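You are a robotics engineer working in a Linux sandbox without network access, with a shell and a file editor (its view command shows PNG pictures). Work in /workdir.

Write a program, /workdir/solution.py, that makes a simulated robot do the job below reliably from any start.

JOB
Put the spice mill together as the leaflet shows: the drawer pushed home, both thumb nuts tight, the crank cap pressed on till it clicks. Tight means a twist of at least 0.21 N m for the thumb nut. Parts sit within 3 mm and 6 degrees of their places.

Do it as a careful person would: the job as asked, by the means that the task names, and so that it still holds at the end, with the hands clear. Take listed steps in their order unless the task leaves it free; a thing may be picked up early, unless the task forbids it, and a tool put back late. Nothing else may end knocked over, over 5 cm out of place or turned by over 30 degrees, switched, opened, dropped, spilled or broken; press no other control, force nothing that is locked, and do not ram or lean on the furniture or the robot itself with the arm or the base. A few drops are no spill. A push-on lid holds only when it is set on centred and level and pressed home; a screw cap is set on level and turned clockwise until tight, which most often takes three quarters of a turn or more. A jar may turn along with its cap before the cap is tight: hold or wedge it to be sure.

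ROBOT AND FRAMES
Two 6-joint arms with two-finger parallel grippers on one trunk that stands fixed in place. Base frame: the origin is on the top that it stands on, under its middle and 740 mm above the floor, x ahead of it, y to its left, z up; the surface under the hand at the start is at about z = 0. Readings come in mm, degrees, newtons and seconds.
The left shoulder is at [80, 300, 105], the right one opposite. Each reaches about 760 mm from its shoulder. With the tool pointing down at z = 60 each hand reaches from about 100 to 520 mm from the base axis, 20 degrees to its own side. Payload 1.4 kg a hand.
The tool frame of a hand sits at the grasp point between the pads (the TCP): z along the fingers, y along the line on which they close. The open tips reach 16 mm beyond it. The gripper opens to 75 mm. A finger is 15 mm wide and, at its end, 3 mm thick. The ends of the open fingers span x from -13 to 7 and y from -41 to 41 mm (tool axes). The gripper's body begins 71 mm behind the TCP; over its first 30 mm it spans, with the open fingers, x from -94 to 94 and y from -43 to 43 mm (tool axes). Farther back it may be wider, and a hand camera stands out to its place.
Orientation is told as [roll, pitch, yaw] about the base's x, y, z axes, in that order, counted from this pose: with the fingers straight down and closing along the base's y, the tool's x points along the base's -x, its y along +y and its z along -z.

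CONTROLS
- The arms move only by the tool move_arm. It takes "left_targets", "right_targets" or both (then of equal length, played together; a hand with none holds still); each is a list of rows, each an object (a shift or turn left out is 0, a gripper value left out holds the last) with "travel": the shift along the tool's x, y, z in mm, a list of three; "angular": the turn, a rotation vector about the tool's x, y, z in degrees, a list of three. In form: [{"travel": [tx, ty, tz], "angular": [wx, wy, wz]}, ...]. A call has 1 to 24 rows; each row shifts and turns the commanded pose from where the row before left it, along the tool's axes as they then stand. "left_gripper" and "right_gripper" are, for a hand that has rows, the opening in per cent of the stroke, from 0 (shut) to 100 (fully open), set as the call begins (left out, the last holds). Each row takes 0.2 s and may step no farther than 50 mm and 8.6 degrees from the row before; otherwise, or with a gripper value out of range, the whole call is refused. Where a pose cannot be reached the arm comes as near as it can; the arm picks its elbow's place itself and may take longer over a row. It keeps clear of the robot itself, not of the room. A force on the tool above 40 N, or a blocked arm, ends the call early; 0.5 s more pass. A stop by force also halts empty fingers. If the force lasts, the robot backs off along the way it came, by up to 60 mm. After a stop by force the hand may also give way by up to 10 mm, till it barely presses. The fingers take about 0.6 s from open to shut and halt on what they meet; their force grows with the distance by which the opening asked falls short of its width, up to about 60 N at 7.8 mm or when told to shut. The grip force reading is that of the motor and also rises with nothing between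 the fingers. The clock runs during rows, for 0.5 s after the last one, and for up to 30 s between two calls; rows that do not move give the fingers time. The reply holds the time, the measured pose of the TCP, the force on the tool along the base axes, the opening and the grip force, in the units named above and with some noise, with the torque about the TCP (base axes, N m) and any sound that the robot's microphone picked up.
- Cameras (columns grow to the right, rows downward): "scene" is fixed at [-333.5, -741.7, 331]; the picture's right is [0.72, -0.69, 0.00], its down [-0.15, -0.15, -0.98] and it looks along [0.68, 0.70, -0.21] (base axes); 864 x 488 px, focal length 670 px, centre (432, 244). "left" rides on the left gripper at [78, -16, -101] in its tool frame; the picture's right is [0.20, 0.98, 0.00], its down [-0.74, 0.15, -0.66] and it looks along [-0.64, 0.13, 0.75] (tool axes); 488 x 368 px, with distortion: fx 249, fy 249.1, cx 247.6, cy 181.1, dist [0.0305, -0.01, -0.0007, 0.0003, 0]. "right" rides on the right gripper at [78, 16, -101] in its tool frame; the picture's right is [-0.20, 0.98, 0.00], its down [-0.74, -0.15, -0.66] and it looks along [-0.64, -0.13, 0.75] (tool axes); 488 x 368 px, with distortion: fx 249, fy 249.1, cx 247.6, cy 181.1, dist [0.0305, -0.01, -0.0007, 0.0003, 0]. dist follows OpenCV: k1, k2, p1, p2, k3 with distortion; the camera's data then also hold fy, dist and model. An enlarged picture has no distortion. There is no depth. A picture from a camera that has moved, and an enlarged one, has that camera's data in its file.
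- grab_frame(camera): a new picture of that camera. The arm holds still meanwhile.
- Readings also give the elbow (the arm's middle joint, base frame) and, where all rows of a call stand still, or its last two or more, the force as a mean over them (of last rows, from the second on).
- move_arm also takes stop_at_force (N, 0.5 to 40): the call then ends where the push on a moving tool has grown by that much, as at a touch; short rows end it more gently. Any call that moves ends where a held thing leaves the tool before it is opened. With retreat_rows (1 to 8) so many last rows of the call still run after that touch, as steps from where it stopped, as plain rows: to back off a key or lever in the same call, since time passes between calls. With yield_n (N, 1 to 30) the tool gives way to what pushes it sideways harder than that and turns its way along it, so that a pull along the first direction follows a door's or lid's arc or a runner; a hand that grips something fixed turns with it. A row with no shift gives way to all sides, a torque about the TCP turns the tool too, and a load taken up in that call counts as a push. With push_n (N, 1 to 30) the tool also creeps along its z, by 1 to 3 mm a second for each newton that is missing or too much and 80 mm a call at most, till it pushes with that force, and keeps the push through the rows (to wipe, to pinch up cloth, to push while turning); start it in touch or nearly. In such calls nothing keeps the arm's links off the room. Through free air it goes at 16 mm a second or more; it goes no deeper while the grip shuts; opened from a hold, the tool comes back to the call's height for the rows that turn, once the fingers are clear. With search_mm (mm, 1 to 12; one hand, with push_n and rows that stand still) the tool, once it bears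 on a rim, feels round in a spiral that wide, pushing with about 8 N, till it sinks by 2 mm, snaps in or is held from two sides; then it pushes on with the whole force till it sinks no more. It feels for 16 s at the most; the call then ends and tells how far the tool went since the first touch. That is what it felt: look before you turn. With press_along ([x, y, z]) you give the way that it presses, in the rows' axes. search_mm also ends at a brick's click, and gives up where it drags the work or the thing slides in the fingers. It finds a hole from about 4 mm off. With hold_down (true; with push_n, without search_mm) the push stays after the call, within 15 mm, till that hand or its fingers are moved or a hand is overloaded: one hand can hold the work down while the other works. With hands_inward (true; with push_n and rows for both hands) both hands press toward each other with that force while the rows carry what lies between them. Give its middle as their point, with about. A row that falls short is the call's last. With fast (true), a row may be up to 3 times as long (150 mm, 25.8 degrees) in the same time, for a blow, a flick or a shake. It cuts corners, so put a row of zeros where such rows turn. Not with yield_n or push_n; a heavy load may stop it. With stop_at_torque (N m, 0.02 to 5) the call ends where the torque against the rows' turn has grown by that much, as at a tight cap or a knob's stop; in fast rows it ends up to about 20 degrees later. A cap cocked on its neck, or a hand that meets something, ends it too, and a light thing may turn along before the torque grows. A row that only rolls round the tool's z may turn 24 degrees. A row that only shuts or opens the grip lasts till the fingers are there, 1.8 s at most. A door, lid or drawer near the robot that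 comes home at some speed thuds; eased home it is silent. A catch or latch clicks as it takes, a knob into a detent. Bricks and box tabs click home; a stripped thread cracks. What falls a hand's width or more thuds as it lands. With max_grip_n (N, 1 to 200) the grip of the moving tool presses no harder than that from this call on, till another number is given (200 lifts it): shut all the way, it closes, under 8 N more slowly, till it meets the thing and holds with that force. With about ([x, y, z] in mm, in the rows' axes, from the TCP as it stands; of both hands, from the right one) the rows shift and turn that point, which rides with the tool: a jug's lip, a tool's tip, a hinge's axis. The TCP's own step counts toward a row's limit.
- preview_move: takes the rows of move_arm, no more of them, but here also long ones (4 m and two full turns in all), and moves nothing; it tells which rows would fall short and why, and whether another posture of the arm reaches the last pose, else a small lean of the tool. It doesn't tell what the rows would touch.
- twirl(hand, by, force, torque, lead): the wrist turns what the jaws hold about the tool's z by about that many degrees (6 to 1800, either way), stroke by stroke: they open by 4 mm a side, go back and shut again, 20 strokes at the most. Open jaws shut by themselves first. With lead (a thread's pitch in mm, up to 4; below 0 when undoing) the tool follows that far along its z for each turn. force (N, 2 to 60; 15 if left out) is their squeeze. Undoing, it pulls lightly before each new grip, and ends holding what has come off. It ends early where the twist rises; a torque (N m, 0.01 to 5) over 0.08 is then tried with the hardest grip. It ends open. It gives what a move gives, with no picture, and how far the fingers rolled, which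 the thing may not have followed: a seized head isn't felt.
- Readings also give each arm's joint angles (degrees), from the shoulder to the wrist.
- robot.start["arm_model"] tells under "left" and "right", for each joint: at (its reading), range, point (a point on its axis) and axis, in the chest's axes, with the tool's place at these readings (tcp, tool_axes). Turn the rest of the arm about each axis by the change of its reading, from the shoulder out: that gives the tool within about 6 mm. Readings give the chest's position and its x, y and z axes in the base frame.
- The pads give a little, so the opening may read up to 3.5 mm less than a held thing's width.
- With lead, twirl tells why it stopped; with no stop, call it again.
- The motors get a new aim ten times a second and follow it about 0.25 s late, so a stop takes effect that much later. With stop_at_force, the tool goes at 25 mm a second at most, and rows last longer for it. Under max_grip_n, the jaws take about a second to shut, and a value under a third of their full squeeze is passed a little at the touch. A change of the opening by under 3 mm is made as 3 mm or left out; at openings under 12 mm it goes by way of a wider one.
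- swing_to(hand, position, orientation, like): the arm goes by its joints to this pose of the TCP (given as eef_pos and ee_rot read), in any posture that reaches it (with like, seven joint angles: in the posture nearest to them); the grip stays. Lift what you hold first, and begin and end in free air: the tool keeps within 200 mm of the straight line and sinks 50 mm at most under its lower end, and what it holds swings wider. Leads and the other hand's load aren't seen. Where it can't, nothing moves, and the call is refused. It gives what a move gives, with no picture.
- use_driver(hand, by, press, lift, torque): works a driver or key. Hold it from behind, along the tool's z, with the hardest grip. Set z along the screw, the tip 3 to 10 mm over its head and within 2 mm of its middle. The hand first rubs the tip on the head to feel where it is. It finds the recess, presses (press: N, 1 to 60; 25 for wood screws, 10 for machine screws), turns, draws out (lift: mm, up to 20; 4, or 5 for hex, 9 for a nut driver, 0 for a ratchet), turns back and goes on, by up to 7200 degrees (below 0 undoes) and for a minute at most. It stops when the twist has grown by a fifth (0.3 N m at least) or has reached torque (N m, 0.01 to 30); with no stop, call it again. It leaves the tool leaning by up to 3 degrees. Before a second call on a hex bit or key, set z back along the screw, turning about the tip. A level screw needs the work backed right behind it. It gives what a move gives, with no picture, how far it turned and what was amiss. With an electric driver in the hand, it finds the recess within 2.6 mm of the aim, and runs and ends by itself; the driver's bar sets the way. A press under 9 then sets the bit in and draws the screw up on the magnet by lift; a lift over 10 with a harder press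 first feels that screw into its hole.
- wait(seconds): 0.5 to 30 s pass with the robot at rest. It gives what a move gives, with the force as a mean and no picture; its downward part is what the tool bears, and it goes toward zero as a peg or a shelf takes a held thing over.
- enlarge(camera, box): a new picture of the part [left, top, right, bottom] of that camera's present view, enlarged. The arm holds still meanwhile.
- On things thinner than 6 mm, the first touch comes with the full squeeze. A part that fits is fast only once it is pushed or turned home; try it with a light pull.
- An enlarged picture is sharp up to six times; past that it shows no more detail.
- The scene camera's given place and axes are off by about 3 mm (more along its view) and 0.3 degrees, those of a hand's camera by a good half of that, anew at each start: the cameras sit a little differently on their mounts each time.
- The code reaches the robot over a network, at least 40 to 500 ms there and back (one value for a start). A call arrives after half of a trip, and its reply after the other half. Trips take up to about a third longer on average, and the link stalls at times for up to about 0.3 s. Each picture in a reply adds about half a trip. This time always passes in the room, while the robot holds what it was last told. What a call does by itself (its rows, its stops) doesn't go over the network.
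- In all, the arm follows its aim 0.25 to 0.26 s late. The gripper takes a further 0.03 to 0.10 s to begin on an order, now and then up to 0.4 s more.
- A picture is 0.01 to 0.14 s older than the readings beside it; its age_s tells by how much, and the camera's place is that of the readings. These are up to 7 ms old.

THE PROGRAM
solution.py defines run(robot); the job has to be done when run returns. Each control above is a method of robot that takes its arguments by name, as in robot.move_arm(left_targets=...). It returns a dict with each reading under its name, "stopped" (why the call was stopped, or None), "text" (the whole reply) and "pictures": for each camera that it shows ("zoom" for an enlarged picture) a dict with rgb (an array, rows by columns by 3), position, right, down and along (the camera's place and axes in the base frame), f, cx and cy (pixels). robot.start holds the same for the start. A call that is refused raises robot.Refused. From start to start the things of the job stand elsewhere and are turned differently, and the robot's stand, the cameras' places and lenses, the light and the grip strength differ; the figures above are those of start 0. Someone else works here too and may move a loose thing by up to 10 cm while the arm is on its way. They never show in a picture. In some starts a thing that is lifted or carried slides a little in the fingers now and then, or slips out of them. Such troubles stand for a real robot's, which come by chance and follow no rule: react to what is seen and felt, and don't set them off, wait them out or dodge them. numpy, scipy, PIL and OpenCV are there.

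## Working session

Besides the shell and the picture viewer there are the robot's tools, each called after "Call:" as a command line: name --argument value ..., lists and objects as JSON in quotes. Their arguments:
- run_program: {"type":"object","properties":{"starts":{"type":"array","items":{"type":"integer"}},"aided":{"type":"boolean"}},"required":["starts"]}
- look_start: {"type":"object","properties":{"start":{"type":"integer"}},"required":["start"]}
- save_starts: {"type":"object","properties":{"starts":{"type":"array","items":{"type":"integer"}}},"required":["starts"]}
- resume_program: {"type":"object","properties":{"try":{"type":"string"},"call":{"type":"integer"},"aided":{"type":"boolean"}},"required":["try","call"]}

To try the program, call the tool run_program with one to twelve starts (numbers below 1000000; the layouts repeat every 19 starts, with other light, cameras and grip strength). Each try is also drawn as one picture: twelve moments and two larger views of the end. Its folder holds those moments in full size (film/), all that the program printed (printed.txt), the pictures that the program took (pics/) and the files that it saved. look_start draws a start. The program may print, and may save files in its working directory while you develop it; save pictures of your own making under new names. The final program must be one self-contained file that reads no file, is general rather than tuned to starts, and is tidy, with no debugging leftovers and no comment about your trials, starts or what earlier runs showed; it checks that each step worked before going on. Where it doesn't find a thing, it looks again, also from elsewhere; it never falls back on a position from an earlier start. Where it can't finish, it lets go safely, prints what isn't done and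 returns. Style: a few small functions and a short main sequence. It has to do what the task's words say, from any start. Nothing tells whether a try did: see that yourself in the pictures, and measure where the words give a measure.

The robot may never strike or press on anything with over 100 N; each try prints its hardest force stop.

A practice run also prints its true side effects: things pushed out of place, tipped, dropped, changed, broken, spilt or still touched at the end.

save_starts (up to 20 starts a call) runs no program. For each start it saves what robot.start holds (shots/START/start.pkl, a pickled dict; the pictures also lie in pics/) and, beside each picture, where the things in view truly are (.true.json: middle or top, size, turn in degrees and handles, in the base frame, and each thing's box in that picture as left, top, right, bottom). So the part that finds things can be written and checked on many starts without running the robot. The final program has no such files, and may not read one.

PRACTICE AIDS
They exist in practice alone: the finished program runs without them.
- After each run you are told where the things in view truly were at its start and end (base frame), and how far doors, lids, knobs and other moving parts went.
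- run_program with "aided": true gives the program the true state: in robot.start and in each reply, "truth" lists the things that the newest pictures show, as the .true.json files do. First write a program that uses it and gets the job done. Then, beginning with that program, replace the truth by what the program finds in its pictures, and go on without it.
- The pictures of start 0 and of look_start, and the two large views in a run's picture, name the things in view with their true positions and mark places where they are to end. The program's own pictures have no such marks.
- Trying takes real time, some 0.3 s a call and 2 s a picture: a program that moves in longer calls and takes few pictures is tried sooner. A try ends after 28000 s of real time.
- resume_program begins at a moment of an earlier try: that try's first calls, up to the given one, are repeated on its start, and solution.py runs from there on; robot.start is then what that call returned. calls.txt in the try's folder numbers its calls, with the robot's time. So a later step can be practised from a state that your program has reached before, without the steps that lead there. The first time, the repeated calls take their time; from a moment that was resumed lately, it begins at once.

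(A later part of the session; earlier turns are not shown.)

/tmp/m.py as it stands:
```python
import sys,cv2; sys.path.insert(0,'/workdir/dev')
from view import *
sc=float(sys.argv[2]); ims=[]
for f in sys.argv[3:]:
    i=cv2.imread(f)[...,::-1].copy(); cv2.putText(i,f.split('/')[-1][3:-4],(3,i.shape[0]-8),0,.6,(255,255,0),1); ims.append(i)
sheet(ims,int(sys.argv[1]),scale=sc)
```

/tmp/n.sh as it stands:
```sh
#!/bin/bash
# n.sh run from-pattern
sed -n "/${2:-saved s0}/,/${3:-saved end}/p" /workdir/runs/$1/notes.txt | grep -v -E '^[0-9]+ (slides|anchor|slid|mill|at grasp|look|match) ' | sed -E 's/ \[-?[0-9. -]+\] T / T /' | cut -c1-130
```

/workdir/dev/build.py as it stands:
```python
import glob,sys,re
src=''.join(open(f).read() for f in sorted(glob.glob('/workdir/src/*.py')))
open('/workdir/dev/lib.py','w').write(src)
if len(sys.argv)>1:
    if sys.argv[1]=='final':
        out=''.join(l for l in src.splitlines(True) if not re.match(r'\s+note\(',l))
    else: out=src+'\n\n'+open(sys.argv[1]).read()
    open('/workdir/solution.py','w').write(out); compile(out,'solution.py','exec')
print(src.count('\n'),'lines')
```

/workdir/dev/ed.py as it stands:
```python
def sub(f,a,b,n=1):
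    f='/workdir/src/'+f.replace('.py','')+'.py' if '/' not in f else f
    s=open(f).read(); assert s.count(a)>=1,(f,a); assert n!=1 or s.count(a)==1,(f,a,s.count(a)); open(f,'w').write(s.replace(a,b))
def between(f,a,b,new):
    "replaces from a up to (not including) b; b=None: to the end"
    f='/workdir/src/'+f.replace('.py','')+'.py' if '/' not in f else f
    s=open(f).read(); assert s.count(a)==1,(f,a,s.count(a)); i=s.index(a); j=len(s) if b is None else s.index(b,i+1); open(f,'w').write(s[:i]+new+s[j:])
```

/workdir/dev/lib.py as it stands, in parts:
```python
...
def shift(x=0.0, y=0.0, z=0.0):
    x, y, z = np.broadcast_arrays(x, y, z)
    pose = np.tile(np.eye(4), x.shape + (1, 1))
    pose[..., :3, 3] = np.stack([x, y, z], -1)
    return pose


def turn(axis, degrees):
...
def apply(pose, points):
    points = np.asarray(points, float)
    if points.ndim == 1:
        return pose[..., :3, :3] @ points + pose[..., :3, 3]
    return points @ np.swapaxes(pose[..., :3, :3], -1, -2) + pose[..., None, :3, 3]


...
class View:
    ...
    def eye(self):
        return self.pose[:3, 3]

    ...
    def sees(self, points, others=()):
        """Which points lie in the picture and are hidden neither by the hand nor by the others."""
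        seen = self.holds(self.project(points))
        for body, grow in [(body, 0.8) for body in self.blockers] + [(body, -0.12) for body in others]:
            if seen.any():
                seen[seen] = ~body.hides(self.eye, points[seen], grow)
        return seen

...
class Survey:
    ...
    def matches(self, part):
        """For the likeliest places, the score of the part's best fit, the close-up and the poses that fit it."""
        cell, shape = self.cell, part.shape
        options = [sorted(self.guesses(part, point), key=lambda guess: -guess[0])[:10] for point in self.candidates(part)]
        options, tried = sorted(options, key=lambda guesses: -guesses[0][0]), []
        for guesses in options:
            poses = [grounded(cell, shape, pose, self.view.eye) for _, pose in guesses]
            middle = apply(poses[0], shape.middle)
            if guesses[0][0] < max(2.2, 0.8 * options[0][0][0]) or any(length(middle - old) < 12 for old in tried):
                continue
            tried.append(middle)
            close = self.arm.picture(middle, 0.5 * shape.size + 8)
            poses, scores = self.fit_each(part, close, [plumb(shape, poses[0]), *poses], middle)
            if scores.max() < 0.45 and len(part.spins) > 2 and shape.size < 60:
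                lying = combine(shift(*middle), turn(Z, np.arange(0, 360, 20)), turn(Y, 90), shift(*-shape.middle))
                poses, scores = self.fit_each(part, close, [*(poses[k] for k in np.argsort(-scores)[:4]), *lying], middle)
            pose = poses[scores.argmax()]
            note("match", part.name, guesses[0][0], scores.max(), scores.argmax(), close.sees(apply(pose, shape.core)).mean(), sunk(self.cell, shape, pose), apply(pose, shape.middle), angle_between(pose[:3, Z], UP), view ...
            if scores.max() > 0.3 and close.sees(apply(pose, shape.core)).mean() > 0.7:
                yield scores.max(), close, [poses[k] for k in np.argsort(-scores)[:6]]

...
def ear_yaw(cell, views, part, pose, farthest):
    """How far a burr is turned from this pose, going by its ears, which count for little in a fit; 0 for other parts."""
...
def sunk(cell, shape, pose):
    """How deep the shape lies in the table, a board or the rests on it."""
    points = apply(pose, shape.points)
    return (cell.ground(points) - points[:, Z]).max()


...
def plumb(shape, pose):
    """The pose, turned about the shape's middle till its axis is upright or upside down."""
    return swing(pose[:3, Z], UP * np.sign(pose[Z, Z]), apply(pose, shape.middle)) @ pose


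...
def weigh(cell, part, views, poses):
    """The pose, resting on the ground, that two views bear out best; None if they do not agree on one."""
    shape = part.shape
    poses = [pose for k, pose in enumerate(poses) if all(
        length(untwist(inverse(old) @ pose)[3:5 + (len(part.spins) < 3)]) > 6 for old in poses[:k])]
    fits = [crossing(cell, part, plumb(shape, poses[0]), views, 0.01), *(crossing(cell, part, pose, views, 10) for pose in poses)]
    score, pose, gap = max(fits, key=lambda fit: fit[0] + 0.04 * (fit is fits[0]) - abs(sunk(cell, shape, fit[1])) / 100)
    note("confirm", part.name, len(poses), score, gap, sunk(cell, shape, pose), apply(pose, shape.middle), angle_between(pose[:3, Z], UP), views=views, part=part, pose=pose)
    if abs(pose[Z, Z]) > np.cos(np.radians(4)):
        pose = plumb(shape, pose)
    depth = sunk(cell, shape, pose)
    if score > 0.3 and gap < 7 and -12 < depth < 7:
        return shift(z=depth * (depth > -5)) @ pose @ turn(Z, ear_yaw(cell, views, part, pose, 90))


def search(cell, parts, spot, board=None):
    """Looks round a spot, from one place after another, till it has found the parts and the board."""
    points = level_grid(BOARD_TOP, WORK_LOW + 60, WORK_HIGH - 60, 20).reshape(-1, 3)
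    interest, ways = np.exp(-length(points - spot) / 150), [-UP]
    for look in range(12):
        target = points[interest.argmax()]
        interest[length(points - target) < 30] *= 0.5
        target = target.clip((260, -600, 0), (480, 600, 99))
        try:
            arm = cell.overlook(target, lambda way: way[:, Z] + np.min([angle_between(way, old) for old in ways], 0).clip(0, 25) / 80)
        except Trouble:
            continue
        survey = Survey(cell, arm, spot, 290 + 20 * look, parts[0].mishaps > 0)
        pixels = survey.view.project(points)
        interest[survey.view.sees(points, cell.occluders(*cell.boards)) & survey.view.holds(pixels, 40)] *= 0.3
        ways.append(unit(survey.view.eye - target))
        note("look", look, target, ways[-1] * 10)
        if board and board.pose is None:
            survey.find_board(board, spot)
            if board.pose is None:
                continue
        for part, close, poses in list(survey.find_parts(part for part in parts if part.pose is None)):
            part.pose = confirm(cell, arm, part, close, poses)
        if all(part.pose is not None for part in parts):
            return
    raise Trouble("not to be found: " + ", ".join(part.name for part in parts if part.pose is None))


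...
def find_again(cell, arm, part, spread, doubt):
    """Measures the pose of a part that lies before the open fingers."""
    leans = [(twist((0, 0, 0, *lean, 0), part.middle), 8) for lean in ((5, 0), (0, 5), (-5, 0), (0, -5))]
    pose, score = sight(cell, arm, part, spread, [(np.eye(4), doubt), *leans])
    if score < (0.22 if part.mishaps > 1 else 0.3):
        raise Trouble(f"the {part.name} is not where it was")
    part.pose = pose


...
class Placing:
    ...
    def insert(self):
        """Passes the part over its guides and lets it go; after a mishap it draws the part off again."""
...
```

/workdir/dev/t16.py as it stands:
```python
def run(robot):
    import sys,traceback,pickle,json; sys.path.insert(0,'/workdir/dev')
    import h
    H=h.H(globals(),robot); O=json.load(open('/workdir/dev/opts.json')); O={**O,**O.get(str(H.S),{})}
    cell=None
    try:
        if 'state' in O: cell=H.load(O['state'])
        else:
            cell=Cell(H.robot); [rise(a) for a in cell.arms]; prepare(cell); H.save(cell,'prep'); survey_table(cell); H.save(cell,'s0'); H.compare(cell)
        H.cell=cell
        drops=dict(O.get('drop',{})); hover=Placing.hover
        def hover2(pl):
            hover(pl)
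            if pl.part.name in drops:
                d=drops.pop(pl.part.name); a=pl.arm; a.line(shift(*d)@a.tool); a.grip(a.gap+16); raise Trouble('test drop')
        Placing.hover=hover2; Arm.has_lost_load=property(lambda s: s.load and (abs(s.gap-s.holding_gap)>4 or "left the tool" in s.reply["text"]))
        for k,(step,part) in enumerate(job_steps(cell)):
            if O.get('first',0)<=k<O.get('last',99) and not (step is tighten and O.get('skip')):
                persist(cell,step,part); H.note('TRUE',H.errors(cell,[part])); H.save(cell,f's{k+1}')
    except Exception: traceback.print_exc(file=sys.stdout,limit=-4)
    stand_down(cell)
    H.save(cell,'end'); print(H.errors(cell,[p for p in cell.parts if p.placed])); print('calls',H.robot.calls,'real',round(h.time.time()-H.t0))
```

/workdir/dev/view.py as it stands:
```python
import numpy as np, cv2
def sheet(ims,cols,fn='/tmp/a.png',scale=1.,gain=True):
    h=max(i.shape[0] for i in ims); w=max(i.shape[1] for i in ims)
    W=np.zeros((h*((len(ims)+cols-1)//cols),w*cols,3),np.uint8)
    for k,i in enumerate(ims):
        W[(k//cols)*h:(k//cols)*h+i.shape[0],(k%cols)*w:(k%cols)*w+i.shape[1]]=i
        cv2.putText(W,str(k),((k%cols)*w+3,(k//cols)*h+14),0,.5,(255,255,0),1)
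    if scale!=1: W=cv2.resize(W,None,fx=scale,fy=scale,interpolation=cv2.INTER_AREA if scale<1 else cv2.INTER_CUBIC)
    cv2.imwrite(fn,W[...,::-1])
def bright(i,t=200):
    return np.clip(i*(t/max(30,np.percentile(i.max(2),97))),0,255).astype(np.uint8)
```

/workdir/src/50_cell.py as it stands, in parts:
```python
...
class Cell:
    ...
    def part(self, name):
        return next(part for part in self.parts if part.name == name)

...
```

```bash
cd /workdir; grep -E "bush|nut|ring|TROUBLE" runs/059_start14/notes.txt | grep -E " (match|confirm|TROUBLE|pick|result|TRUE) " | sed -n '1,200p' | cut -c1-130 | awk '$1>139 || /ring/'; /tmp/n.sh 059_start14 "saved s14" "saved s16" | head -40; echo; /tmp/n.sh 059_start16 "saved s14" "saved s16" | head -30
```

```text
98 match ring 5.24 0.62 2 1.00 -3.08 [ 159. -406.3  7.8] 0.79
109 confirm ring 2 0.55 2.74 -6.75 [ 160.8 -406.8  11.2] 0.00
217 pick bush left 22.30 [-0. -0.7 -0.7] -0.74
237 TROUBLE bush the bush has slipped out of the fingers 
248 result bush [13.3 8. ] [-0.4 -0.  3.4 -0.2 -0.3 -0. ] T [-24  16  -5] 0/0
254 match bush 4.81 0.73 2 1.00 -0.35 [406.5 -63.5 80.9] 0.79
257 confirm bush 5 0.61 0.34 -3.76 [405. -64.4 84.4] 1.32
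257 pick bush right 12.93 [ 0.2 0.1 -1. ] -0.21
292 result bush [63.9 73.6] [ 0.2 0.3 -0.3 -0.5 -0.8 -0. ] T [ 1 -1 -1] 1/0
292 TRUE bush [0 1 0] t0 mill [370.0, -40.0] -90.0
533 pick nut right 22.67 [ 0.7 -0.2 -0.7] -0.74
552 TROUBLE nut the nut has slipped out of the fingers 
562 result nut [13.4 2.3] [ 0.6 -0.6 13.9 0. -0.1 -0. ] T [ 43   1 108] 0/0
576 match nut 5.18 0.70 6 1.00 -1.96 [340.8  1.4 81. ] 0.64
577 match nut 4.18 0.79 8 1.00 -0.84 [360.8 48.3 15. ] 91.77
580 confirm nut 6 0.08 1.98 -1.19 [362.1 47.1 15.3] 84.82
584 match nut 4.99 0.71 1 1.00 -2.10 [341.2  1.7 81.1] 0.38
587 confirm nut 1 0.66 0.64 -1.44 [341.4  1.6 80.4] 0.00
587 pick nut left 22.46 [ 0.7 -0.4 -0.6] -0.81
618 result nut [54.5 66.5] [ 0.6 0.4 0.1 0.5 0.2 -0. ] T [1 0 0] 1/0
618 TRUE nut [0 0 6] t0 mill [370.0, -40.0] -90.0
618 pick nut right 23.59 [ 0.7 0.1 -0.7] -0.74
648 result nut [66.7 65.9] [ 0.5 0.8 -0.1 0.3 0.1 0. ] T [  1 -95   0] 0/0
648 TRUE nut [ 0 96  6] t0 mill [370.0, -40.0] -90.0
680 pick ring right 26.39 [ 0.5 0.1 -0.9] -0.50
690 TROUBLE ring the right arm has met something on its way 
698 match ring 4.63 0.67 9 1.00 -3.41 [ 160.7 -407.4  8.3] 1.35
701 confirm ring 2 0.63 0.15 -4.50 [ 160.7 -407.3  9. ] 0.00
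701 pick ring right 23.07 [-0.2 -0.5 -0.9] -0.50
736 result ring [66.1 71.3] [ 0.3 -0.3 0.1 0.  0.2 -0. ] T [1 1 0] 0/0
736 TRUE ring [ 0 -1  0] t0 mill [370.0, -40.0] -90.0
680 == saved s14 cpu 225 real 1131 clock 1125.70
680 pick ring right 26.39 [ 0.5 0.1 -0.9] -0.50
688 fit ring 1 [65.] T [3 2 0] 0/0
690 TROUBLE ring the right arm has met something on its way 
701 confirm ring 2 0.63 0.15 -4.50 [ 160.7 -407.3  9. ] 0.00
701 pick ring right 23.07 [-0.2 -0.5 -0.9] -0.50
706 fit ring 5 [61.] T [3 0 0] 0/0
708 fit ring 5 [62.6] T [3 0 0] 0/0
711 gripped 32.70 34.00 48.40 [-1.2 -0.7 0.4 0.3 0.1 0.1]
713 fit ring 8 [59.7] T [ 4 -1  1] 0/0
713 place 6.94 0
717 fit ring 8 [67.7] T [2 3 0] 1/1
717 place 6.79 0
726 fit ring 12 [69.3 62. 64.2] T [1 1 0] 1/1
726 guide shaft 0.43 [-0.1 0.  0.8 0.1 -0.  0. ]
726 miss [-1.2 -1.2 -0.1] [-0.2 -0.2] [ 0.3 0.9 -0.6]
728 lined [-0.5 -0.2 2.1]
729 hop 0 25 [ 1.9 -0.6 -7. ] [1.6 0.5 1.4]
730 hop 0 15 [-0.1 0.9 -7.6] [1.7 1.8 1.7]
731 hop 0 8 [ 0.2 0.4 -6.4] [1.6 0.5 0.7]
732 seated [-0.3 -0.2 -0.7] -0.70 [-1.2 -1.  0.7]
736 result ring [66.1 71.3] T [1 1 0] 0/0
736 TRUE ring [ 0 -1  0] t0 mill [370.0, -40.0] -90.0
736 == saved s15 cpu 239 real 1241 clock 1225.00
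742 square 19.00 59.71 36.58
742 square 19.00 116.77 74.22
742 pick shaft right -0.48 [ 0.7 0.2 -0.7] -0.74
750 fit shaft 5 [44.6] T [0 7 1] 5/0
752 fit shaft 5 [50.8] T [0 7 0] 7/0
755 gripped 4.60 6.50 55.70 [ 0.2 -1.7 -0.2 0.6 0.1 -0.4]
764 square 3.00 62.88 41.63
764 square 3.00 124.60 85.05
764 TRUE shaft [0 1 0] t0 mill [370.0, -40.0] -90.0
764 == saved s16 cpu 243 real 1296 clock 1282.00

585 == saved s14 cpu 221 real 1163 clock 1177.70
585 pick ring right 23.24 [-0.2 0.7 -0.7] -0.74
592 fit ring 5 [1.7] T [ 47 -67   1] 0/0
592 TROUBLE ring the ring is not where it was 
605 confirm ring 2 0.61 1.32 -0.18 [124. -78.2  4.7] 0.00
605 pick ring right 22.74 [-0.4 0.6 -0.7] -0.74
611 fit ring 5 [66.1] T [-1  0  1] 0/0
614 fit ring 5 [72.] T [-1  0  1] 0/0
616 gripped 32.20 34.00 47.00 [-0.1 0.7 0.7 -0.2 0.1 -0.3]
618 fit ring 8 [68.2] T [0 0 2] 1/0
618 place 6.39 0
622 fit ring 8 [63.5] T [0 0 0] 0/0
622 place 6.39 0
627 fit ring 12 [69.3 73. ] T [1 0 0] 0/1
627 guide shaft 0.45 [-0.1 -0.  0.8 0.2 -0.4 0. ]
627 miss [2.3 1. 3.5] [-1. -0.4] [ 0.1 -0.1 -0.4]
629 lined [ 0.4 -0.4 -1. ]
630 hop 0 25 [ 0.3 -0.4 -8.6] [1.4 1. 1.4]
631 hop 0 15 [ 0.4 -0.6 -7.9] [2.4 1.9 0.7]
632 hop 0 8 [ 0.3 -0.4 -6.4] [3.3 2.9 2.9]
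633 seated [ 0.3 -0.6 0.9] 0.93 [ 0.1 -0.4 0.1]
637 result ring [66.7 62.9] T [1 0 0] 0/0
637 TRUE ring [ 0 -1  0] t0 mill [370.0, 110.0] -90.0
637 == saved s15 cpu 234 real 1273 clock 1284.10
643 square 11.00 64.24 39.84
643 square 9.00 130.17 77.61
643 pick shaft left -0.30 [ 0.7 0.1 -0.7] -0.74
651 fit shaft 5 [41.2] T [ 1  0 -1] 0/0
653 fit shaft 1 [47.5] T [2 0 0] 0/0
655 gripped 4.50 6.50 54.20 [-0.4 0.  0.3 -0.1 0.1 -0.1]
```

```bash
cd /workdir; awk '$1>=684 && $1<=692' runs/059_start14/joints.txt; awk '$1>=686 && $1<=691' runs/059_start14/texts.txt | sed -E 's/left_eef_pos.*left_elbow[^|]*\|//' | cut -c1-420; cd runs/059_start14; python3 /tmp/m.py 3 1 fit0098_ring* fit0109_ring* fit0688_ring* fit0706_ring* fit0708_ring*
```

```text
686 r None -++-++ [-0.1  -0.2   0.19  0.17  0.33  0.13] [1.4, 0.4, 1.1] [0.01, 0.02, -0.02]
687 r None +-+-+- [-0.12  0.19  0.06  0.2   0.05  0.36] [-0.7, -0.9, 0.7] [0.04, 0.05, -0.01]
690 r None ---+-+ [ 0.01 -0.    0.04  0.03  0.1  -0.4 ] [-0.1, -0.7, -0.3] [-0.04, -0.03, -0.03]
691 r None 000000 [ 0.01  0.05  0.02  0.    0.01 -0.03] [0.5, 0.9, 0.5] [0.02, -0.04, 0.02]
692 r None -+-+-+ [-0.19  0.14 -0.11 -0.08  0.17  0.53] [0.7, 0.6, -0.5] [0.0, -0.01, -0.05]
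686 swing_to {'hand': 'right', 'position': [138.0697824510964, -418.8919819918675, 58.919871277155295], 'orientation': [-1.0855728067156354, -28.718022749452608, 12.882460691550534]} clock: 1158.4 |  right_eef_pos: [136.8, -419.3, 61.1] | right_ee_rot: [-1.0, -28.0, 12.7] | right_force: [1.4, 0.4, 1.1] | right_ft_torque: [0.01, 0.02, -0.02] | right_finger_gap: 47.9 | right_finger_force: 0.1 | right_joint angles: [-73
687 move_arm {} clock: 1159.6 |  right_eef_pos: [143.2, -417.3, 52.8] | right_ee_rot: [-1.2, -28.4, 12.9] | right_force: [-0.7, -0.9, 0.7] | right_ft_torque: [0.04, 0.05, -0.01] | right_finger_gap: 47.9 | right_finger_force: 0.1 | right_joint angles: [-70.7, -33.7, 0.0, 144.5, 64.4, 62.0, -82.1] | right_elbow: [18.0, -181.0, 325.0] | right joints allow a turn about the tool's z of: [30.0, -30.0] | chest position: [-0
688 enlarge {'camera': 'right', 'box': [168, 63, 327, 183]} 3.08 times; it has an f, cx and cy of its own
689 move_arm {} clock: 1161.6 |  right_eef_pos: [156.0, -413.0, 19.3] | right_ee_rot: [-0.8, -28.4, 12.5] | right_force: [-4.7, -1.4, 10.6] | right_ft_torque: [0.3, 0.09, 0.12] | right_finger_gap: 47.9 | right_finger_force: 0.1 | right_joint angles: [-64.9, -32.2, 0.0, 151.8, 52.8, 62.6, -75.2] | right_elbow: [9.0, -190.9, 328.0] | right joints allow a turn about the tool's z of: [0.0, -10.0] | chest position: [-0.2,
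690 move_arm {} clock: 1163.5 |  right_eef_pos: [142.5, -418.4, 52.9] | right_ee_rot: [-1.5, -28.3, 13.1] | right_force: [-0.1, -0.7, -0.3] | right_ft_torque: [-0.04, -0.03, -0.03] | right_finger_gap: 47.9 | right_finger_force: 0.0 | right_joint angles: [-71.0, -33.6, 0.0, 144.4, 64.4, 62.0, -82.5] | right_elbow: [19.0, -181.0, 325.0] | right joints allow a turn about the tool's z of: [40.0, -30.0] | chest position: 
691 move_arm {'right_gripper': 63.86666666666667} clock: 1164.7 |  right_eef_pos: [142.8, -418.4, 53.1] | right_ee_rot: [-1.6, -28.3, 13.3] | right_force: [0.5, 0.9, 0.5] | right_ft_torque: [0.02, -0.04, 0.02] | right_finger_gap: 47.9 | right_finger_force: 0.1 | right_joint angles: [-70.9, -33.7, 0.0, 144.4, 64.3, 62.0, -82.5] | right_elbow: [19.0, -180.0, 325.1] | right joints allow a turn about the tool's z of: [40
```

View /tmp/a.png

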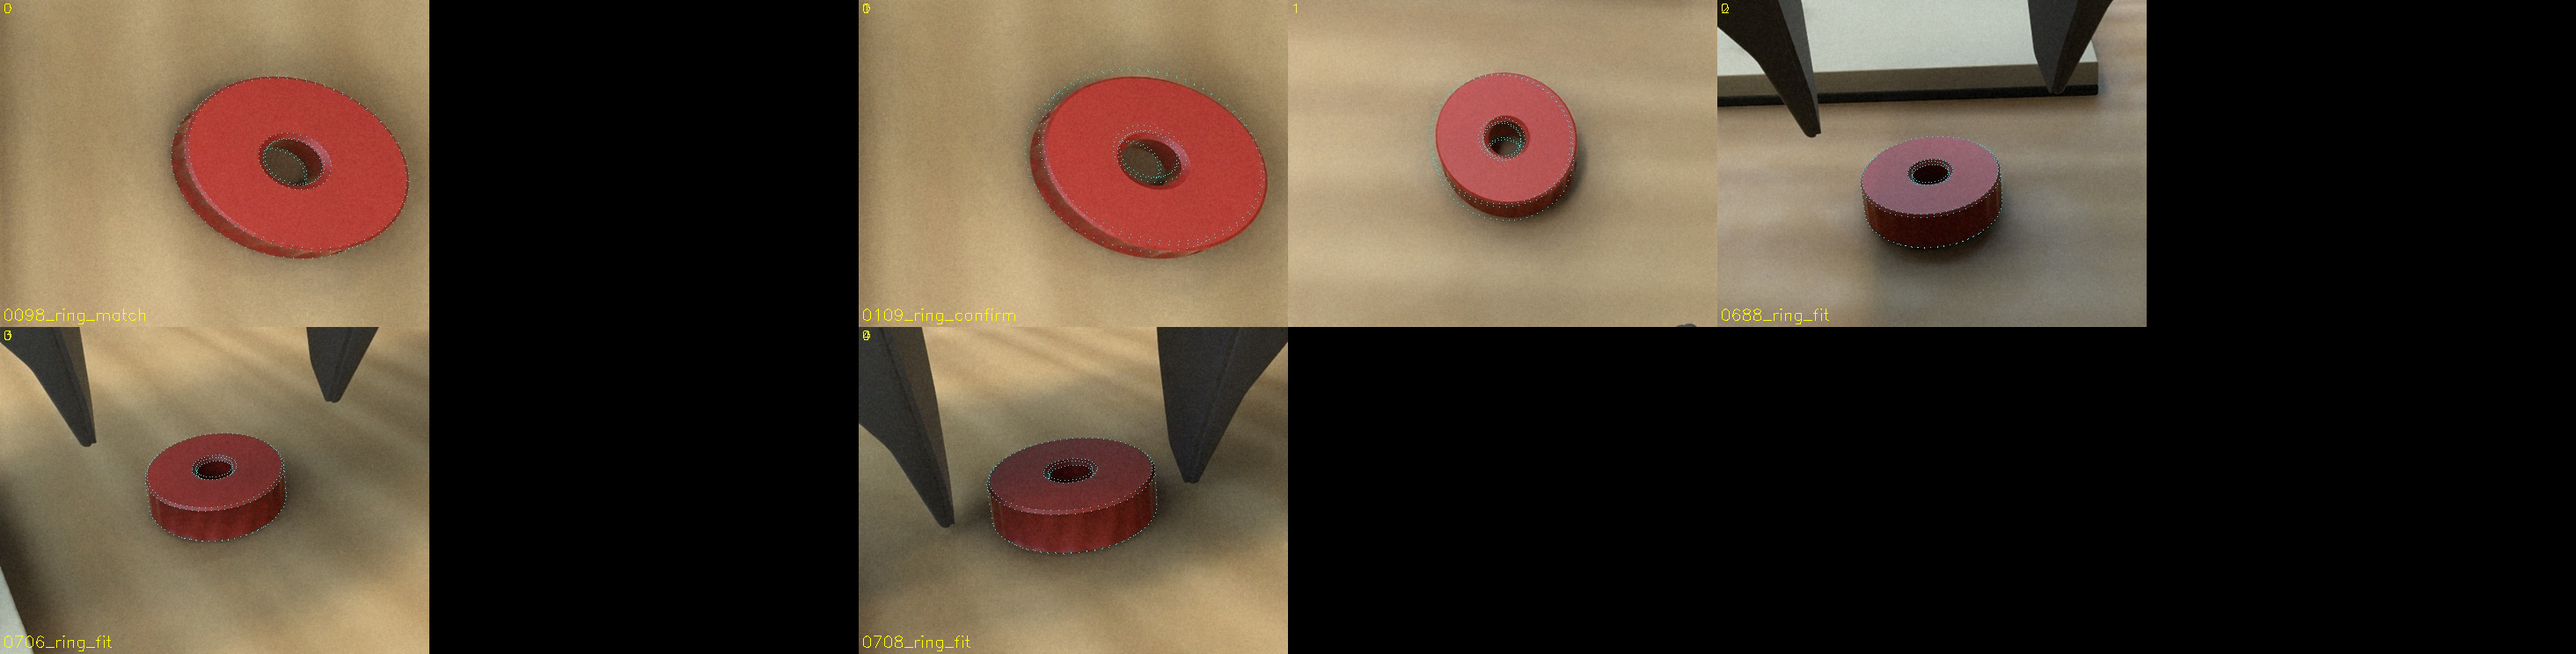

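```bash
cd /workdir; cat > /tmp/e6.py <<'E'
import sys; sys.path.insert(0,'/workdir/dev')
from ed import *
between('65_survey','''    if abs(pose[Z, Z]) > np.cos(np.radians(4)):''','''def search(''','''    if level := abs(pose[Z, Z]) > np.cos(np.radians(4)):
        pose = plumb(shape, pose)
    depth = sunk(cell, shape, pose)
    if score > 0.3 and gap < 7 and -12 < depth < 7:
        return shift(z=depth * (depth > (-9 if level else -5))) @ pose @ turn(Z, ear_yaw(cell, views, part, pose, 90))


''')
sub('65_survey','''close.sees(apply(pose, shape.core)).mean() > 0.7:''','''close.sees(apply(pose, shape.core), cell.built).mean() > 0.65:''')
sub('80_handle','''[(np.eye(4), doubt), *leans])''','''[(np.eye(4), doubt), *leans * (not part.placed)])''')
E
python3 /tmp/e6.py; echo '{"skip":1,"3":{"drop":{"crank":[-60,-120,-40],"bridge":[-110,-130,0]}}}' > dev/opts.json; python3 dev/build.py dev/t16.py
```

```text
2067 lines
```

Call:
run_program --starts '[18,3]' --aided true

```text
start 18: the program ran to its end; ended at 1496 s after 808 calls; force stops 0; side effects: none; picture: runs/060_start18/film.png
truly, at the start (base frame, mm): spice drawer middle [314.0, 477.0, 35.0], turned -91.0 degrees; brass bush middle [199.0, 323.0, 9.0], turned 73.0 degrees; burr shaft middle [386.0, 291.0, 66.0], turned -157.0 degrees; ring burr middle [488.0, 427.0, 31.0], turned 24.0 degrees; copper hopper middle [464.0, 532.0, 36.0], turned 45.0 degrees; black pillar middle [473.0, -210.0, 48.0], turned -90.0 degrees; black pillar middle [473.0, -270.0, 48.0], turned -90.0 degrees; bridge bar middle [273.0, -160.0, 24.0], turned -90.0 degrees; white spacer middle [536.0, -68.0, 7.0], turned -88.0 degrees; red grind ring middle [170.0, -112.0, 5.0], turned -175.0 degrees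; mill crank middle [408.0, -150.0, 41.0], turned -90.0 degrees; thumb nut middle [409.0, -298.0, 19.0], turned 82.0 degrees; red crank cap middle [335.0, -182.0, 21.0], turned 34.0 degrees; cream parts board middle [373.0, -190.0, 13.0], turned -90.0 degrees; cream burr board middle [383.0, 416.0, 14.0], turned -91.0 degrees; mill body middle [371.0, 110.0, 87.0], turned -90.0 degrees
truly, at the end (base frame, mm): spice drawer middle [359.0, 109.0, 35.0], turned -90.0 degrees; burr shaft middle [388.0, 110.0, 133.0], turned -180.0 degrees; ring burr middle [386.0, 111.0, 91.0], turned -90.0 degrees; copper hopper middle [386.0, 111.0, 128.0], turned -71.0 degrees; black pillar middle [387.0, 159.0, 116.0], turned -83.0 degrees; black pillar middle [387.0, 62.0, 116.0], turned -38.0 degrees; bridge bar middle [387.0, 110.0, 157.0], turned -90.0 degrees; white spacer middle [388.0, 110.0, 168.0], turned -50.0 degrees; red grind ring middle [387.0, 110.0, 179.0], turned 137.0 degrees; mill crank middle [387.0, 74.0, 203.0], turned -90.0 degrees; thumb nut middle [387.0, 158.0, 173.0], turned 53.0 degrees; thumb nut middle [387.0, 62.0, 173.0], turned 131.0 degrees; red crank cap middle [388.0, 110.0, 201.0], turned 94.0 degrees; cream burr board middle [383.0, 416.0, 14.0], turned -91.0 degrees; cream parts board middle [373.0, -190.0, 13.0], turned -90.0 degrees; mill body middle [370.0, 110.0, 87.0], turned -90.0 degrees
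calls 177 cpu 128 real 352 board [-1 -1] | board [0 0] | drawer [0 0 0] | bush [0 0 0] | shaft [1 0 0] | burr [-1  0  0] | hopper [0 0 0] | pillar [0 0 0] | pillar [1 0 0] | bridge [0 0 0] | nut [0 0 0] | nut [0 0 0] | spacer [ 0 -1  0] | ring [ 0 -1  0] | crank [0 0 0] | cap [0 0 0]
pillar: the pillar does not go on
drawer [-1 -1 -1] t0 y0 | bush [0 0 0] t0 | shaft [2 0 0] t0 | burr [0 1 0] t0 y0 | hopper [0 1 0] t0 | pillar [  0 -96   0] t0 | pillar [0 0 0] t0 | bridge [0 0 1] t0 y0 | nut [  0 -96   6] t0 | nut [0 0 6] t0 | spacer [2 0 1] t177 | ring [0 0 0] t3 | crank [ 0 -1 -1] t3 y0 | cap [2 0 1] t0 mill [370.0, 110.0] -90.0
calls 808 real 1613

start 3: the program ran to its end; ended at 1999 s after 932 calls; force stops 2, the hardest at 40 N; side effects: none; picture: runs/060_start3/film.png
truly, at the start (base frame, mm): spice drawer middle [311.0, 249.0, 35.0], turned -173.0 degrees; brass bush middle [244.0, 164.0, 21.0], turned 32.0 degrees; burr shaft middle [504.0, 207.0, 78.0], turned 145.0 degrees; ring burr middle [454.0, 339.0, 31.0], turned 116.0 degrees; copper hopper middle [358.0, 142.0, 36.0], turned 109.0 degrees; black pillar middle [465.0, -374.0, 48.0], turned -90.0 degrees; black pillar middle [465.0, -434.0, 48.0], turned -90.0 degrees; bridge bar middle [265.0, -325.0, 24.0], turned -90.0 degrees; white spacer middle [365.0, -446.0, 19.0], turned 159.0 degrees; red grind ring middle [216.0, -303.0, 15.0], turned -52.0 degrees; mill crank middle [400.0, -314.0, 41.0], turned -90.0 degrees; thumb nut middle [479.0, -247.0, 19.0], turned 161.0 degrees; thumb nut middle [447.0, -298.0, 19.0], turned -18.0 degrees; red crank cap middle [308.0, -456.0, 21.0], turned 112.0 degrees; cream burr board middle [368.0, 251.0, 14.0], turned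 -87.0 degrees; cream parts board middle [365.0, -355.0, 13.0], turned -90.0 degrees
truly, at the end (base frame, mm): spice drawer middle [359.0, -39.0, 35.0], turned -92.0 degrees; brass bush middle [387.0, -40.0, 73.0], turned 26.0 degrees; burr shaft middle [388.0, -40.0, 133.0], turned -179.0 degrees; ring burr middle [387.0, -41.0, 91.0], turned 90.0 degrees; copper hopper middle [387.0, -40.0, 128.0], turned 62.0 degrees; black pillar middle [386.0, 8.0, 116.0], turned -111.0 degrees; black pillar middle [387.0, -88.0, 116.0], turned -20.0 degrees; bridge bar middle [387.0, -40.0, 157.0], turned -90.0 degrees; white spacer middle [388.0, -41.0, 167.0], turned -153.0 degrees; red grind ring middle [388.0, -41.0, 179.0], turned 121.0 degrees; mill crank middle [388.0, -78.0, 203.0], turned -90.0 degrees; thumb nut middle [387.0, -88.0, 173.0], turned 175.0 degrees; thumb nut middle [387.0, 8.0, 173.0], turned 54.0 degrees; red crank cap middle [388.0, -42.0, 201.0], turned -162.0 degrees; cream parts board middle [365.0, -355.0, 13.0], turned -90.0 degrees; cream burr board middle [368.0, 251.0, 14.0], turned -87.0 degrees
calls 149 cpu 70 real 256 board [1 0] | board [-2  0] | drawer [0 0 0] | bush [ 0 -1  0] | shaft [1 0 0] | burr [2 0 0] | hopper [0 0 0] | pillar [-1 -1  0] | pillar [-1 -1  0] | bridge [-2  0  0] | nut [-1 -1  0] | nut [-2 -1  0] | spacer [-2  0  0] | ring [-2 -1 -1] | crank [-2 -1  0] | cap [-1  0  0]
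bridge: the bridge has slipped out of the fingers
crank: the crank has slipped out of the fingers
crank: the right arm stopped: stopped in row 8 (right hand): the force on the tool passed its limit at 40 N (the readings are from after the stop); the commanded pose is now the measured one
crank: the right arm stopped: stopped in row 8 (right hand): the force on the tool passed its limit at 40 N (the readings are from after the stop); the commanded pose is now the measured one
drawer [-1  1 -1] t0 y-2 | bush [0 0 0] t0 | shaft [2 0 0] t1 | burr [ 0 -1  0] t0 y180 | hopper [0 0 0] t0 | pillar [  0 -96   0] t0 | pillar [0 0 0] t0 | bridge [0 0 1] t180 y0 | nut [0 0 6] t0 | nut [ 0 96  6] t0 | spacer [ 2 -1  0] t0 | ring [ 2 -1  0] t3 | crank [ 2 -3 -1] t3 y0 | cap [ 2 -2  1] t1 mill [370.0, -40.0] -90.0
calls 932 real 2128
```

```bash
cd /workdir; /tmp/n.sh 060_start3 "saved s16" "saved s17" | cut -c1-150; grep -n "force on the tool passed" runs/060_start3/texts.txt | sed -E 's/left_eef_pos.*left_elbow[^|]*\|//' | cut -c1-400;  /tmp/n.sh 060_start18 "saved s5" "saved s7" | head -70
```

```text
644 == saved s16 cpu 269 real 1316 clock 1277.70
644 pick crank right 13.80 [ 0.8 -0. -0.6] -0.81
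651 fit crank 1 [65.4] T [-1 -1  0] 0/0
653 fit crank 1 [65.8] T [ 0 -1  0] 1/0
655 gripped 22.30 23.40 47.30 [-0.2 -0.3 0.5 -0.2 -0.2 -0.1]
657 fit crank 1 [61.] T [ 1 -1  0] 1/0
657 place 7.19 0
660 fit crank 1 [63.2] T [ 2  0 -1] 1/1
662 TROUBLE crank the crank has slipped out of the fingers 
672 result crank [23.4 20.8] T [ 83  17 198] 3/104
682 confirm crank 6 0.55 0.21 7.69 [ 307.6 -102.5  13.3] 106.43
690 confirm crank 5 0.43 1.49 5.65 [305.7 -99.7 12.9] 97.14
690 pick crank right 2.34 [ 0.7 0.4 -0.6] -0.70
696 fit crank 5 [65.8] T [2 1 1] 104/104
697 TROUBLE crank the right arm stopped: stopped in row 8 (right hand): the force on the tool passed its limit at 40 N (the readin
707 result crank [14.8 20.8] T [ 83  15 186] 7/104
719 confirm crank 6 0.33 8.05 0.69 [ 313.1 -136.9  45.7] 92.03
726 confirm crank 6 0.36 0.46 -0.95 [ 304.8 -101.4  20.5] 95.78
726 pick crank right 0.24 [ 0.7 0.4 -0.6] -0.67
731 fit crank 5 [62.] T [1 1 2] 102/104
732 TROUBLE crank the right arm stopped: stopped in row 8 (right hand): the force on the tool passed its limit at 40 N (the readin
741 result crank [19. 21.9] T [ 83  17 192] 2/104
751 confirm crank 6 0.47 0.93 8.56 [ 307.3 -101.7  14.1] 102.14
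761 confirm crank 6 0.24 4.43 4.46 [313.2 -92.2 25.7] 180.00
771 confirm crank 6 0.38 2.07 62.92 [336.9 -82.6 21.8] 76.22
778 confirm crank 5 0.52 0.93 -4.07 [ 306.1 -103.6  21.4] 103.51
778 pick crank right 2.85 [ 0.3 0.4 -0.9] -0.33
784 fit crank 5 [58.] T [1 1 0] 104/104
786 fit crank 5 [57.8] T [0 1 0] 104/104
789 gripped 22.30 23.40 49.10 [-0.3 0.3 -0.7 -0.1 -0.1 -0. ]
791 fit crank 8 [57.6] T [-1  3  0] 105/105
791 place -inf 0
791 place -inf 0
791 hand over crank [307.7 -53.8 221.1] [ 0.2 0.4 -0.9] 18.51
795 fit crank 8 [55.] T [2 1 0] 89/88
795 pick crank left 18.51 [ 0.3 -0.9 -0.1] 0.02
801 fit crank 5 [56.1] T [0 0 1] 88/88
805 gripped 12.80 14.00 52.60 [-0.1 -0.4 0.5 0.4 -0.2 -0.1]
808 fit crank 8 [51.1] T [ 0 -1  1] 89/88
808 place 6.37 0
813 fit crank 8 [55.5] T [ 2 -2  0] 1/0
813 place 6.41 0
818 fit crank 12 [51.4 66.7] T [ 2  1 -1] 2/0
818 guide shaft 0.49 [-0.  0.1 0.4 -0.  0.1 -0. ]
818 miss [1.8 0.4 4.8] [0.3 0.1] [-0.5 -2.2 -1.3]
821 lined [-0.3 0.1 -0.2]
822 hop 0 16 [ 3. -2.6 -0.3] [ 1.6 -0.2 2.3]
823 hop 1 16 [ 1.7 -2.1 -0.1] [ 3.4 -2.  3.4]
824 hop 2 16 [ 4. -3. -0.6] [ 2.1 -0.7 3. ]
825 hop 3 16 [-0.2 -3.8 -0.1] [ 2.8 -1.5 3. ]
826 hop 4 16 [ 2. -2.6 -0.5] [ 1.9 -0.5 2.5]
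832 fit crank 12 [61.7 61.1 65.3] T [1 1 0] 2/2
832 guide shaft 0.53 [-0.1 0.1 0.5 -0.2 -0.  0. ]
832 miss [-3.9 -0.8 6.7] [-0.1 0.4] [0.2 1.7 0.7]
835 lined [ 0.3 -0.2 0.5]
836 hop 5 16 [ 2.8 -3. -0.1] [ 2. -0.9 2.7]
837 hop 6 16 [ 0.7 -1.7 -0.5] [ 1.4 -1.  2.8]
838 hop 7 16 [ 2.3 -2.4 -0.4] [ 0.9 -0.3 2.2]
839 hop 8 16 [ 0.3 -1.9 -0.4] [ 1.1 -0.3 0.3]
840 hop 9 16 [-1.1 -0.3 -9.4] [ 3.1 -0.5 1.1]
841 hop 0 6 [-0.1 -0.1 -2.9] [ 2.2 -1.6 1.2]
842 seated [-0.1 -1.6 -0.5] -0.47 [-0.9 0.6 0. ]
846 result crank [48. 61.3] T [1 1 0] 4/4
846 TRUE crank [ 0 -3 -1] t4 y1 mill [370.0, -40.0] -90.0
846 == saved s17 cpu 489 real 1924 clock 1817.30
697:697 move_arm {} clock: 1427.7 |  right_eef_pos: [290.1, -129.4, 27.6] | right_ee_rot: [43.6, -49.9, -19.9] | right_force: [-2.0, 0.5, -0.3] | right_ft_torque: [0.0, 0.04, -0.01] | right_finger_gap: 30.2 | right_finger_force: 0.0 | right_joint angles: [32.7, -26.4, 0.0, 172.0, -27.7, 91.2, 30.8] | right_elbow: [-22.1, -353.0, 340.8] | right joints allow a turn about the tool's z of: [30.0, -110
732:732 move_arm {} clock: 1530.6 |  right_eef_pos: [286.2, -131.5, 27.9] | right_ee_rot: [42.1, -48.1, -18.8] | right_force: [0.8, 0.9, -0.8] | right_ft_torque: [0.04, -0.01, -0.01] | right_finger_gap: 30.2 | right_finger_force: 0.1 | right_joint angles: [32.4, -28.7, 0.0, 170.9, -22.6, 90.6, 31.4] | right_elbow: [-30.1, -357.1, 337.0] | right joints allow a turn about the tool's z of: [40.0, -12
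361 == saved s5 cpu 185 real 699 clock 679.70
361 pick pillar left 22.30 [ 0.5 -0.6 -0.6] -0.81
371 fit pillar 1 [70.2] T [-1  0  0] 0/0
373 fit pillar 1 [70.4] T [-1 -1 -1] 0/0
377 gripped 14.80 16.00 49.50 [-0.6 0.3 -0.4 -0.  0.  0. ]
379 fit pillar 1 [67.7] T [0 0 0] 0/0
379 place 7.58 0
382 fit pillar 1 [72.] T [0 0 0] 0/0
382 place 7.58 0
387 fit pillar 1 [56.5 69.5] T [ 2 -1  0] 1/0
387 miss [ 2.2 -1.1 6.9] [0. 0.] [-0.6 -0.2 -0. ]
390 lined [-0.3 0.2 2.1]
391 hop 0 95 [ 1.4 0.7 -4.7] [ 0.9 -0.7 0.2]
392 on [ 0.7 -0.7 -11. ] [1.4 0.6 1.1]
393 seated [ 1.  0.3 61.5] -1.54 [ 2. -1.  1.9]
394 seated [ 0.1 -1.5 40.3] -1.66 [ 2.2 -0.1 1.3]
395 seated [ 0.5 -1.3 21.4] 0.37 [ 0.8 -1.3 1.2]
396 seated [ 0.3 -1.8 -1.5] -1.50 [0.4 0.2 1.2]
400 result pillar [79.6 63.3] T [ 1 -1  0] 1/0
400 TRUE pillar [0 1 0] t0 mill [371.0, 110.0] -90.0
400 == saved s6 cpu 195 real 785 clock 751.40
400 pick pillar right 24.41 [ 0.8 0.1 -0.6] -0.81
407 fit pillar 1 [61.3] T [3 0 0] 0/0
409 fit pillar 1 [61.3] T [3 0 0] 0/0
413 gripped 14.80 16.00 47.10 [-1.4 -0.2 -0.1 -0.1 -0.1 0. ]
415 fit pillar 1 [66.9] T [ 2 -2  0] 1/1
415 place 6.67 0
418 fit pillar 1 [75.8] T [1 0 0] 1/1
418 place 6.67 0
423 fit pillar 1 [75. 66.8] T [ 1 -1  0] 1/1
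423 miss [-0.3 0.1 9.3] [0. 0.] [-0.2 1.  0.5]
427 lined [-0.9 -0.8 0.1]
428 hop 0 95 [ 2.9 4.4 -0.4] [1.5 1. 1.8]
429 hop 1 95 [ 1.7 3.6 -0.5] [1.1 1.1 1.8]
430 hop 2 95 [ 0.8 0.8 -1.7] [ 1. -0.3 2.8]
431 hop 3 95 [ 2.2 -0.9 -1.7] [1.5 0.1 2.9]
432 hop 4 95 [ 0.9 -0.3 -2.3] [0.9 0.6 2.6]
438 fit pillar 1 [67.3 67.1 59. ] T [ 2 -1 -1] 1/0
438 miss [ 0.3 -0.8 7. ] [0. 0.] [-0.2 -0.5 0.3]
442 lined [-0.7 -0.5 1.7]
443 hop 5 95 [ 1.5 0.7 -1.5] [1.1 0.6 2.9]
444 hop 6 95 [ 1.2 0.6 -2. ] [-0.2 -0.7 2.9]
445 hop 7 95 [ 0.7 0.8 -1.6] [0.7 0. 3.1]
446 hop 8 95 [ 0.9 0.3 -2.3] [ 1.7 -0.8 3.1]
447 hop 9 95 [ 0.9 1.1 -1.1] [1.7 0.7 2.9]
454 fit pillar 12 [32. 68.2 48.6] T [ 2 -1 -1] 0/0
454 miss [1.1 0.9 7.2] [0. 0.] [ 0.2 -0.2 -0.2]
456 lined [ 0.2 -0.  1. ]
457 hop 10 95 [ 2.4 0.6 -0.8] [0.9 0. 2.9]
458 hop 11 95 [2.3 3.8 0. ] [2.1 2.3 3.3]
459 hop 12 95 [0.8 3.3 0.1] [1.6 0.8 1.8]
460 hop 13 95 [ 2.6 0.2 -0.9] [ 0.4 -0.8 2.7]
461 hop 14 95 [ 1.  4.8 -0. ] [1. 0.7 2.2]
462 TROUBLE pillar the pillar does not go on 
474 fit pillar 8 [63.2] T [ 3 -1 -1] 75/75
474 place 6.67 0
479 fit pillar 8 [78.4] T [ 1 -1  0] 0/1
479 place 6.67 0
484 fit pillar 12 [71.6 61.4] T [ 2 -2  0] 1/2
484 miss [-0.4 1.1 3.6] [0. 0.] [0.7 0.9 0.3]
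485 lined [0.4 0.2 0.7]
486 hop 0 95 [ 0.8 1. -2.4] [ 1.3 -0.7 2.6]
487 hop 1 95 [ 0.5 0.3 -2.7] [1.7 0.5 1.9]
488 on [-0.  1.7 -3.6] [ 0.3 -0.4 4.7]
489 hop 2 95 [-0. -0. -8.6] [1.1 0.9 1.3]
490 on [ 2.2 -1.3 -13.2] [ 0.3 0.1 -0.7]
491 seated [ 1.2 -1. 61.2] -0.11 [0.8 1.3 0.2]
492 seated [ 1.6 -1.5 40.4] -0.52 [0.2 0.1 0.9]
493 seated [ 0.9 -0.7 21. ] 0.51 [0.6 0.2 0.8]
494 seated [ 1.1 -0.3 -0.9] -0.89 [0.1 0.5 1.8]
```

```bash
cd /workdir; python3 - <<'E'
import re,glob,collections,numpy as np
st=collections.defaultdict(list); blocked=collections.defaultdict(list)
for f in sorted(glob.glob('runs/05[2-9]*/notes.txt')+glob.glob('runs/06*/notes.txt')):
    part=None; cur={}
    for l in open(f):
        w=l.split()
        if len(w)>2 and w[1]=='fit': part=w[2]
        if len(w)>2 and w[1]=='hop':
            v=[float(x) for x in re.findall(r'-?\d+\.?\d*',l.split('[')[1])]; cur[w[3]]=int(w[2])
            if v[2]>-2.5 and part!='drawer': blocked[part,w[3]].append(v)
        if len(w)>2 and w[1] in('seated','TROUBLE') and cur:
            for g,n in cur.items(): st[part,g].append(n)
            cur={}
for p,v in st.items(): print(p,' '.join(map(str,v)))
for p,v in blocked.items(): print(p,len(v),np.histogram(np.array(v)[:,2],[-2.5,-2,-1.5,-1,-.5,0,.5,9])[0])
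E
```

```text
('drawer', '87') 0 0 0 0 0 0 0 0 0 0 0 0 0 0 0 0 0 0
('bush', '8') 0 0 0 1 0 1 0 0 0 0 0 0 0 0 0 0 0 0
('shaft', '14') 0 0 0 0 0 0 0 0 0 0 0 0 0 0 0 0 0 0
('burr', '127') 0 0 0 0 0 0 0 0 0 0 0 0 0 0 0 0 0
('burr', '103') 0 1 5 0 1 2 0 0 2 0 0 0 0 0 0 0 3
('hopper', '95') 0 0 0 0 0 0 0 0 0 0 0 0 0 0 0 0 0 0
('hopper', '6') 1 0 1 7 1 4 1 0 3 0 1 1 1 0 4 1
('pillar', '95') 0 0 5 4 1 0 0 0 0 0 0 0 0 0 3 0 1 0 0 7 14 12 0 2 1 2 0 0 0 0 0 0 0 1 0 14 2 0 0
('bridge', '47') 0 0 0 0 0 0 0 0 0 0 0 0 0 0 0 0
('bridge', '37') 0 0 0 0 0 0 0 0 0 0 0 0 0 0 0 0
('bridge', '30') 0 0 0 0 0 0 0 0 0 0 2 0 0 0 0
('bridge', '23') 0 0 0 0 2 0 0 0 0 0 0 0 0 0 0 0
('nut', '15') 0 0 1 12 0 0 0 1 6 0 2 0 0 0 2 0 0 0 1 0 0 0 0 1 0 1 1 1 0 0 0 0
('spacer', '39') 0 0 0 0 0 0 0 0 0 0 0 0 0 0 0 0
('spacer', '29') 0 0 0 0 0 0 0 0 0 0 0 0 0 0 2 0
('spacer', '22') 0 0 0 0 0 0 0 0 0 0 0 0 0 0 1 0
('ring', '25') 0 2 0 0 0 0 0 0 0 0 0 0 0 0 0 0
('ring', '15') 0 1 0 0 0 0 0 0 0 0 0 0 0 0 0 0
('ring', '8') 0 0 0 0 0 0 0 0 0 0 0 0 0 0 0 0
('crank', '16') 0 0 0 0 0 0 0 0 0 0 0 0 0 0 9
('crank', '6') 0 0 0 0 0 0 0 0 0 0 0 0 0 0 0
('cap', '8') 0 0 0 0 0 0 0 0 0 0 0 0 1 0 0
('burr', '103') 14 [2 3 2 1 3 3 0]
('hopper', '6') 26 [1 6 8 6 4 0 1]
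('pillar', '95') 70 [11 11  7 27  8  6  0]
('nut', '15') 28 [9 9 5 5 0 0 0]
('ring', '25') 2 [0 0 0 0 2 0 0]
('ring', '15') 1 [0 0 1 0 0 0 0]
('bush', '8') 2 [0 1 0 0 0 1 0]
('bridge', '23') 2 [0 0 0 0 2 0 0]
('bridge', '30') 2 [0 0 0 0 0 2 0]
('cap', '8') 1 [0 1 0 0 0 0 0]
('spacer', '29') 2 [0 0 0 2 0 0 0]
('spacer', '22') 1 [1 0 0 0 0 0 0]
('crank', '16') 9 [0 0 0 1 8 0 0]
```

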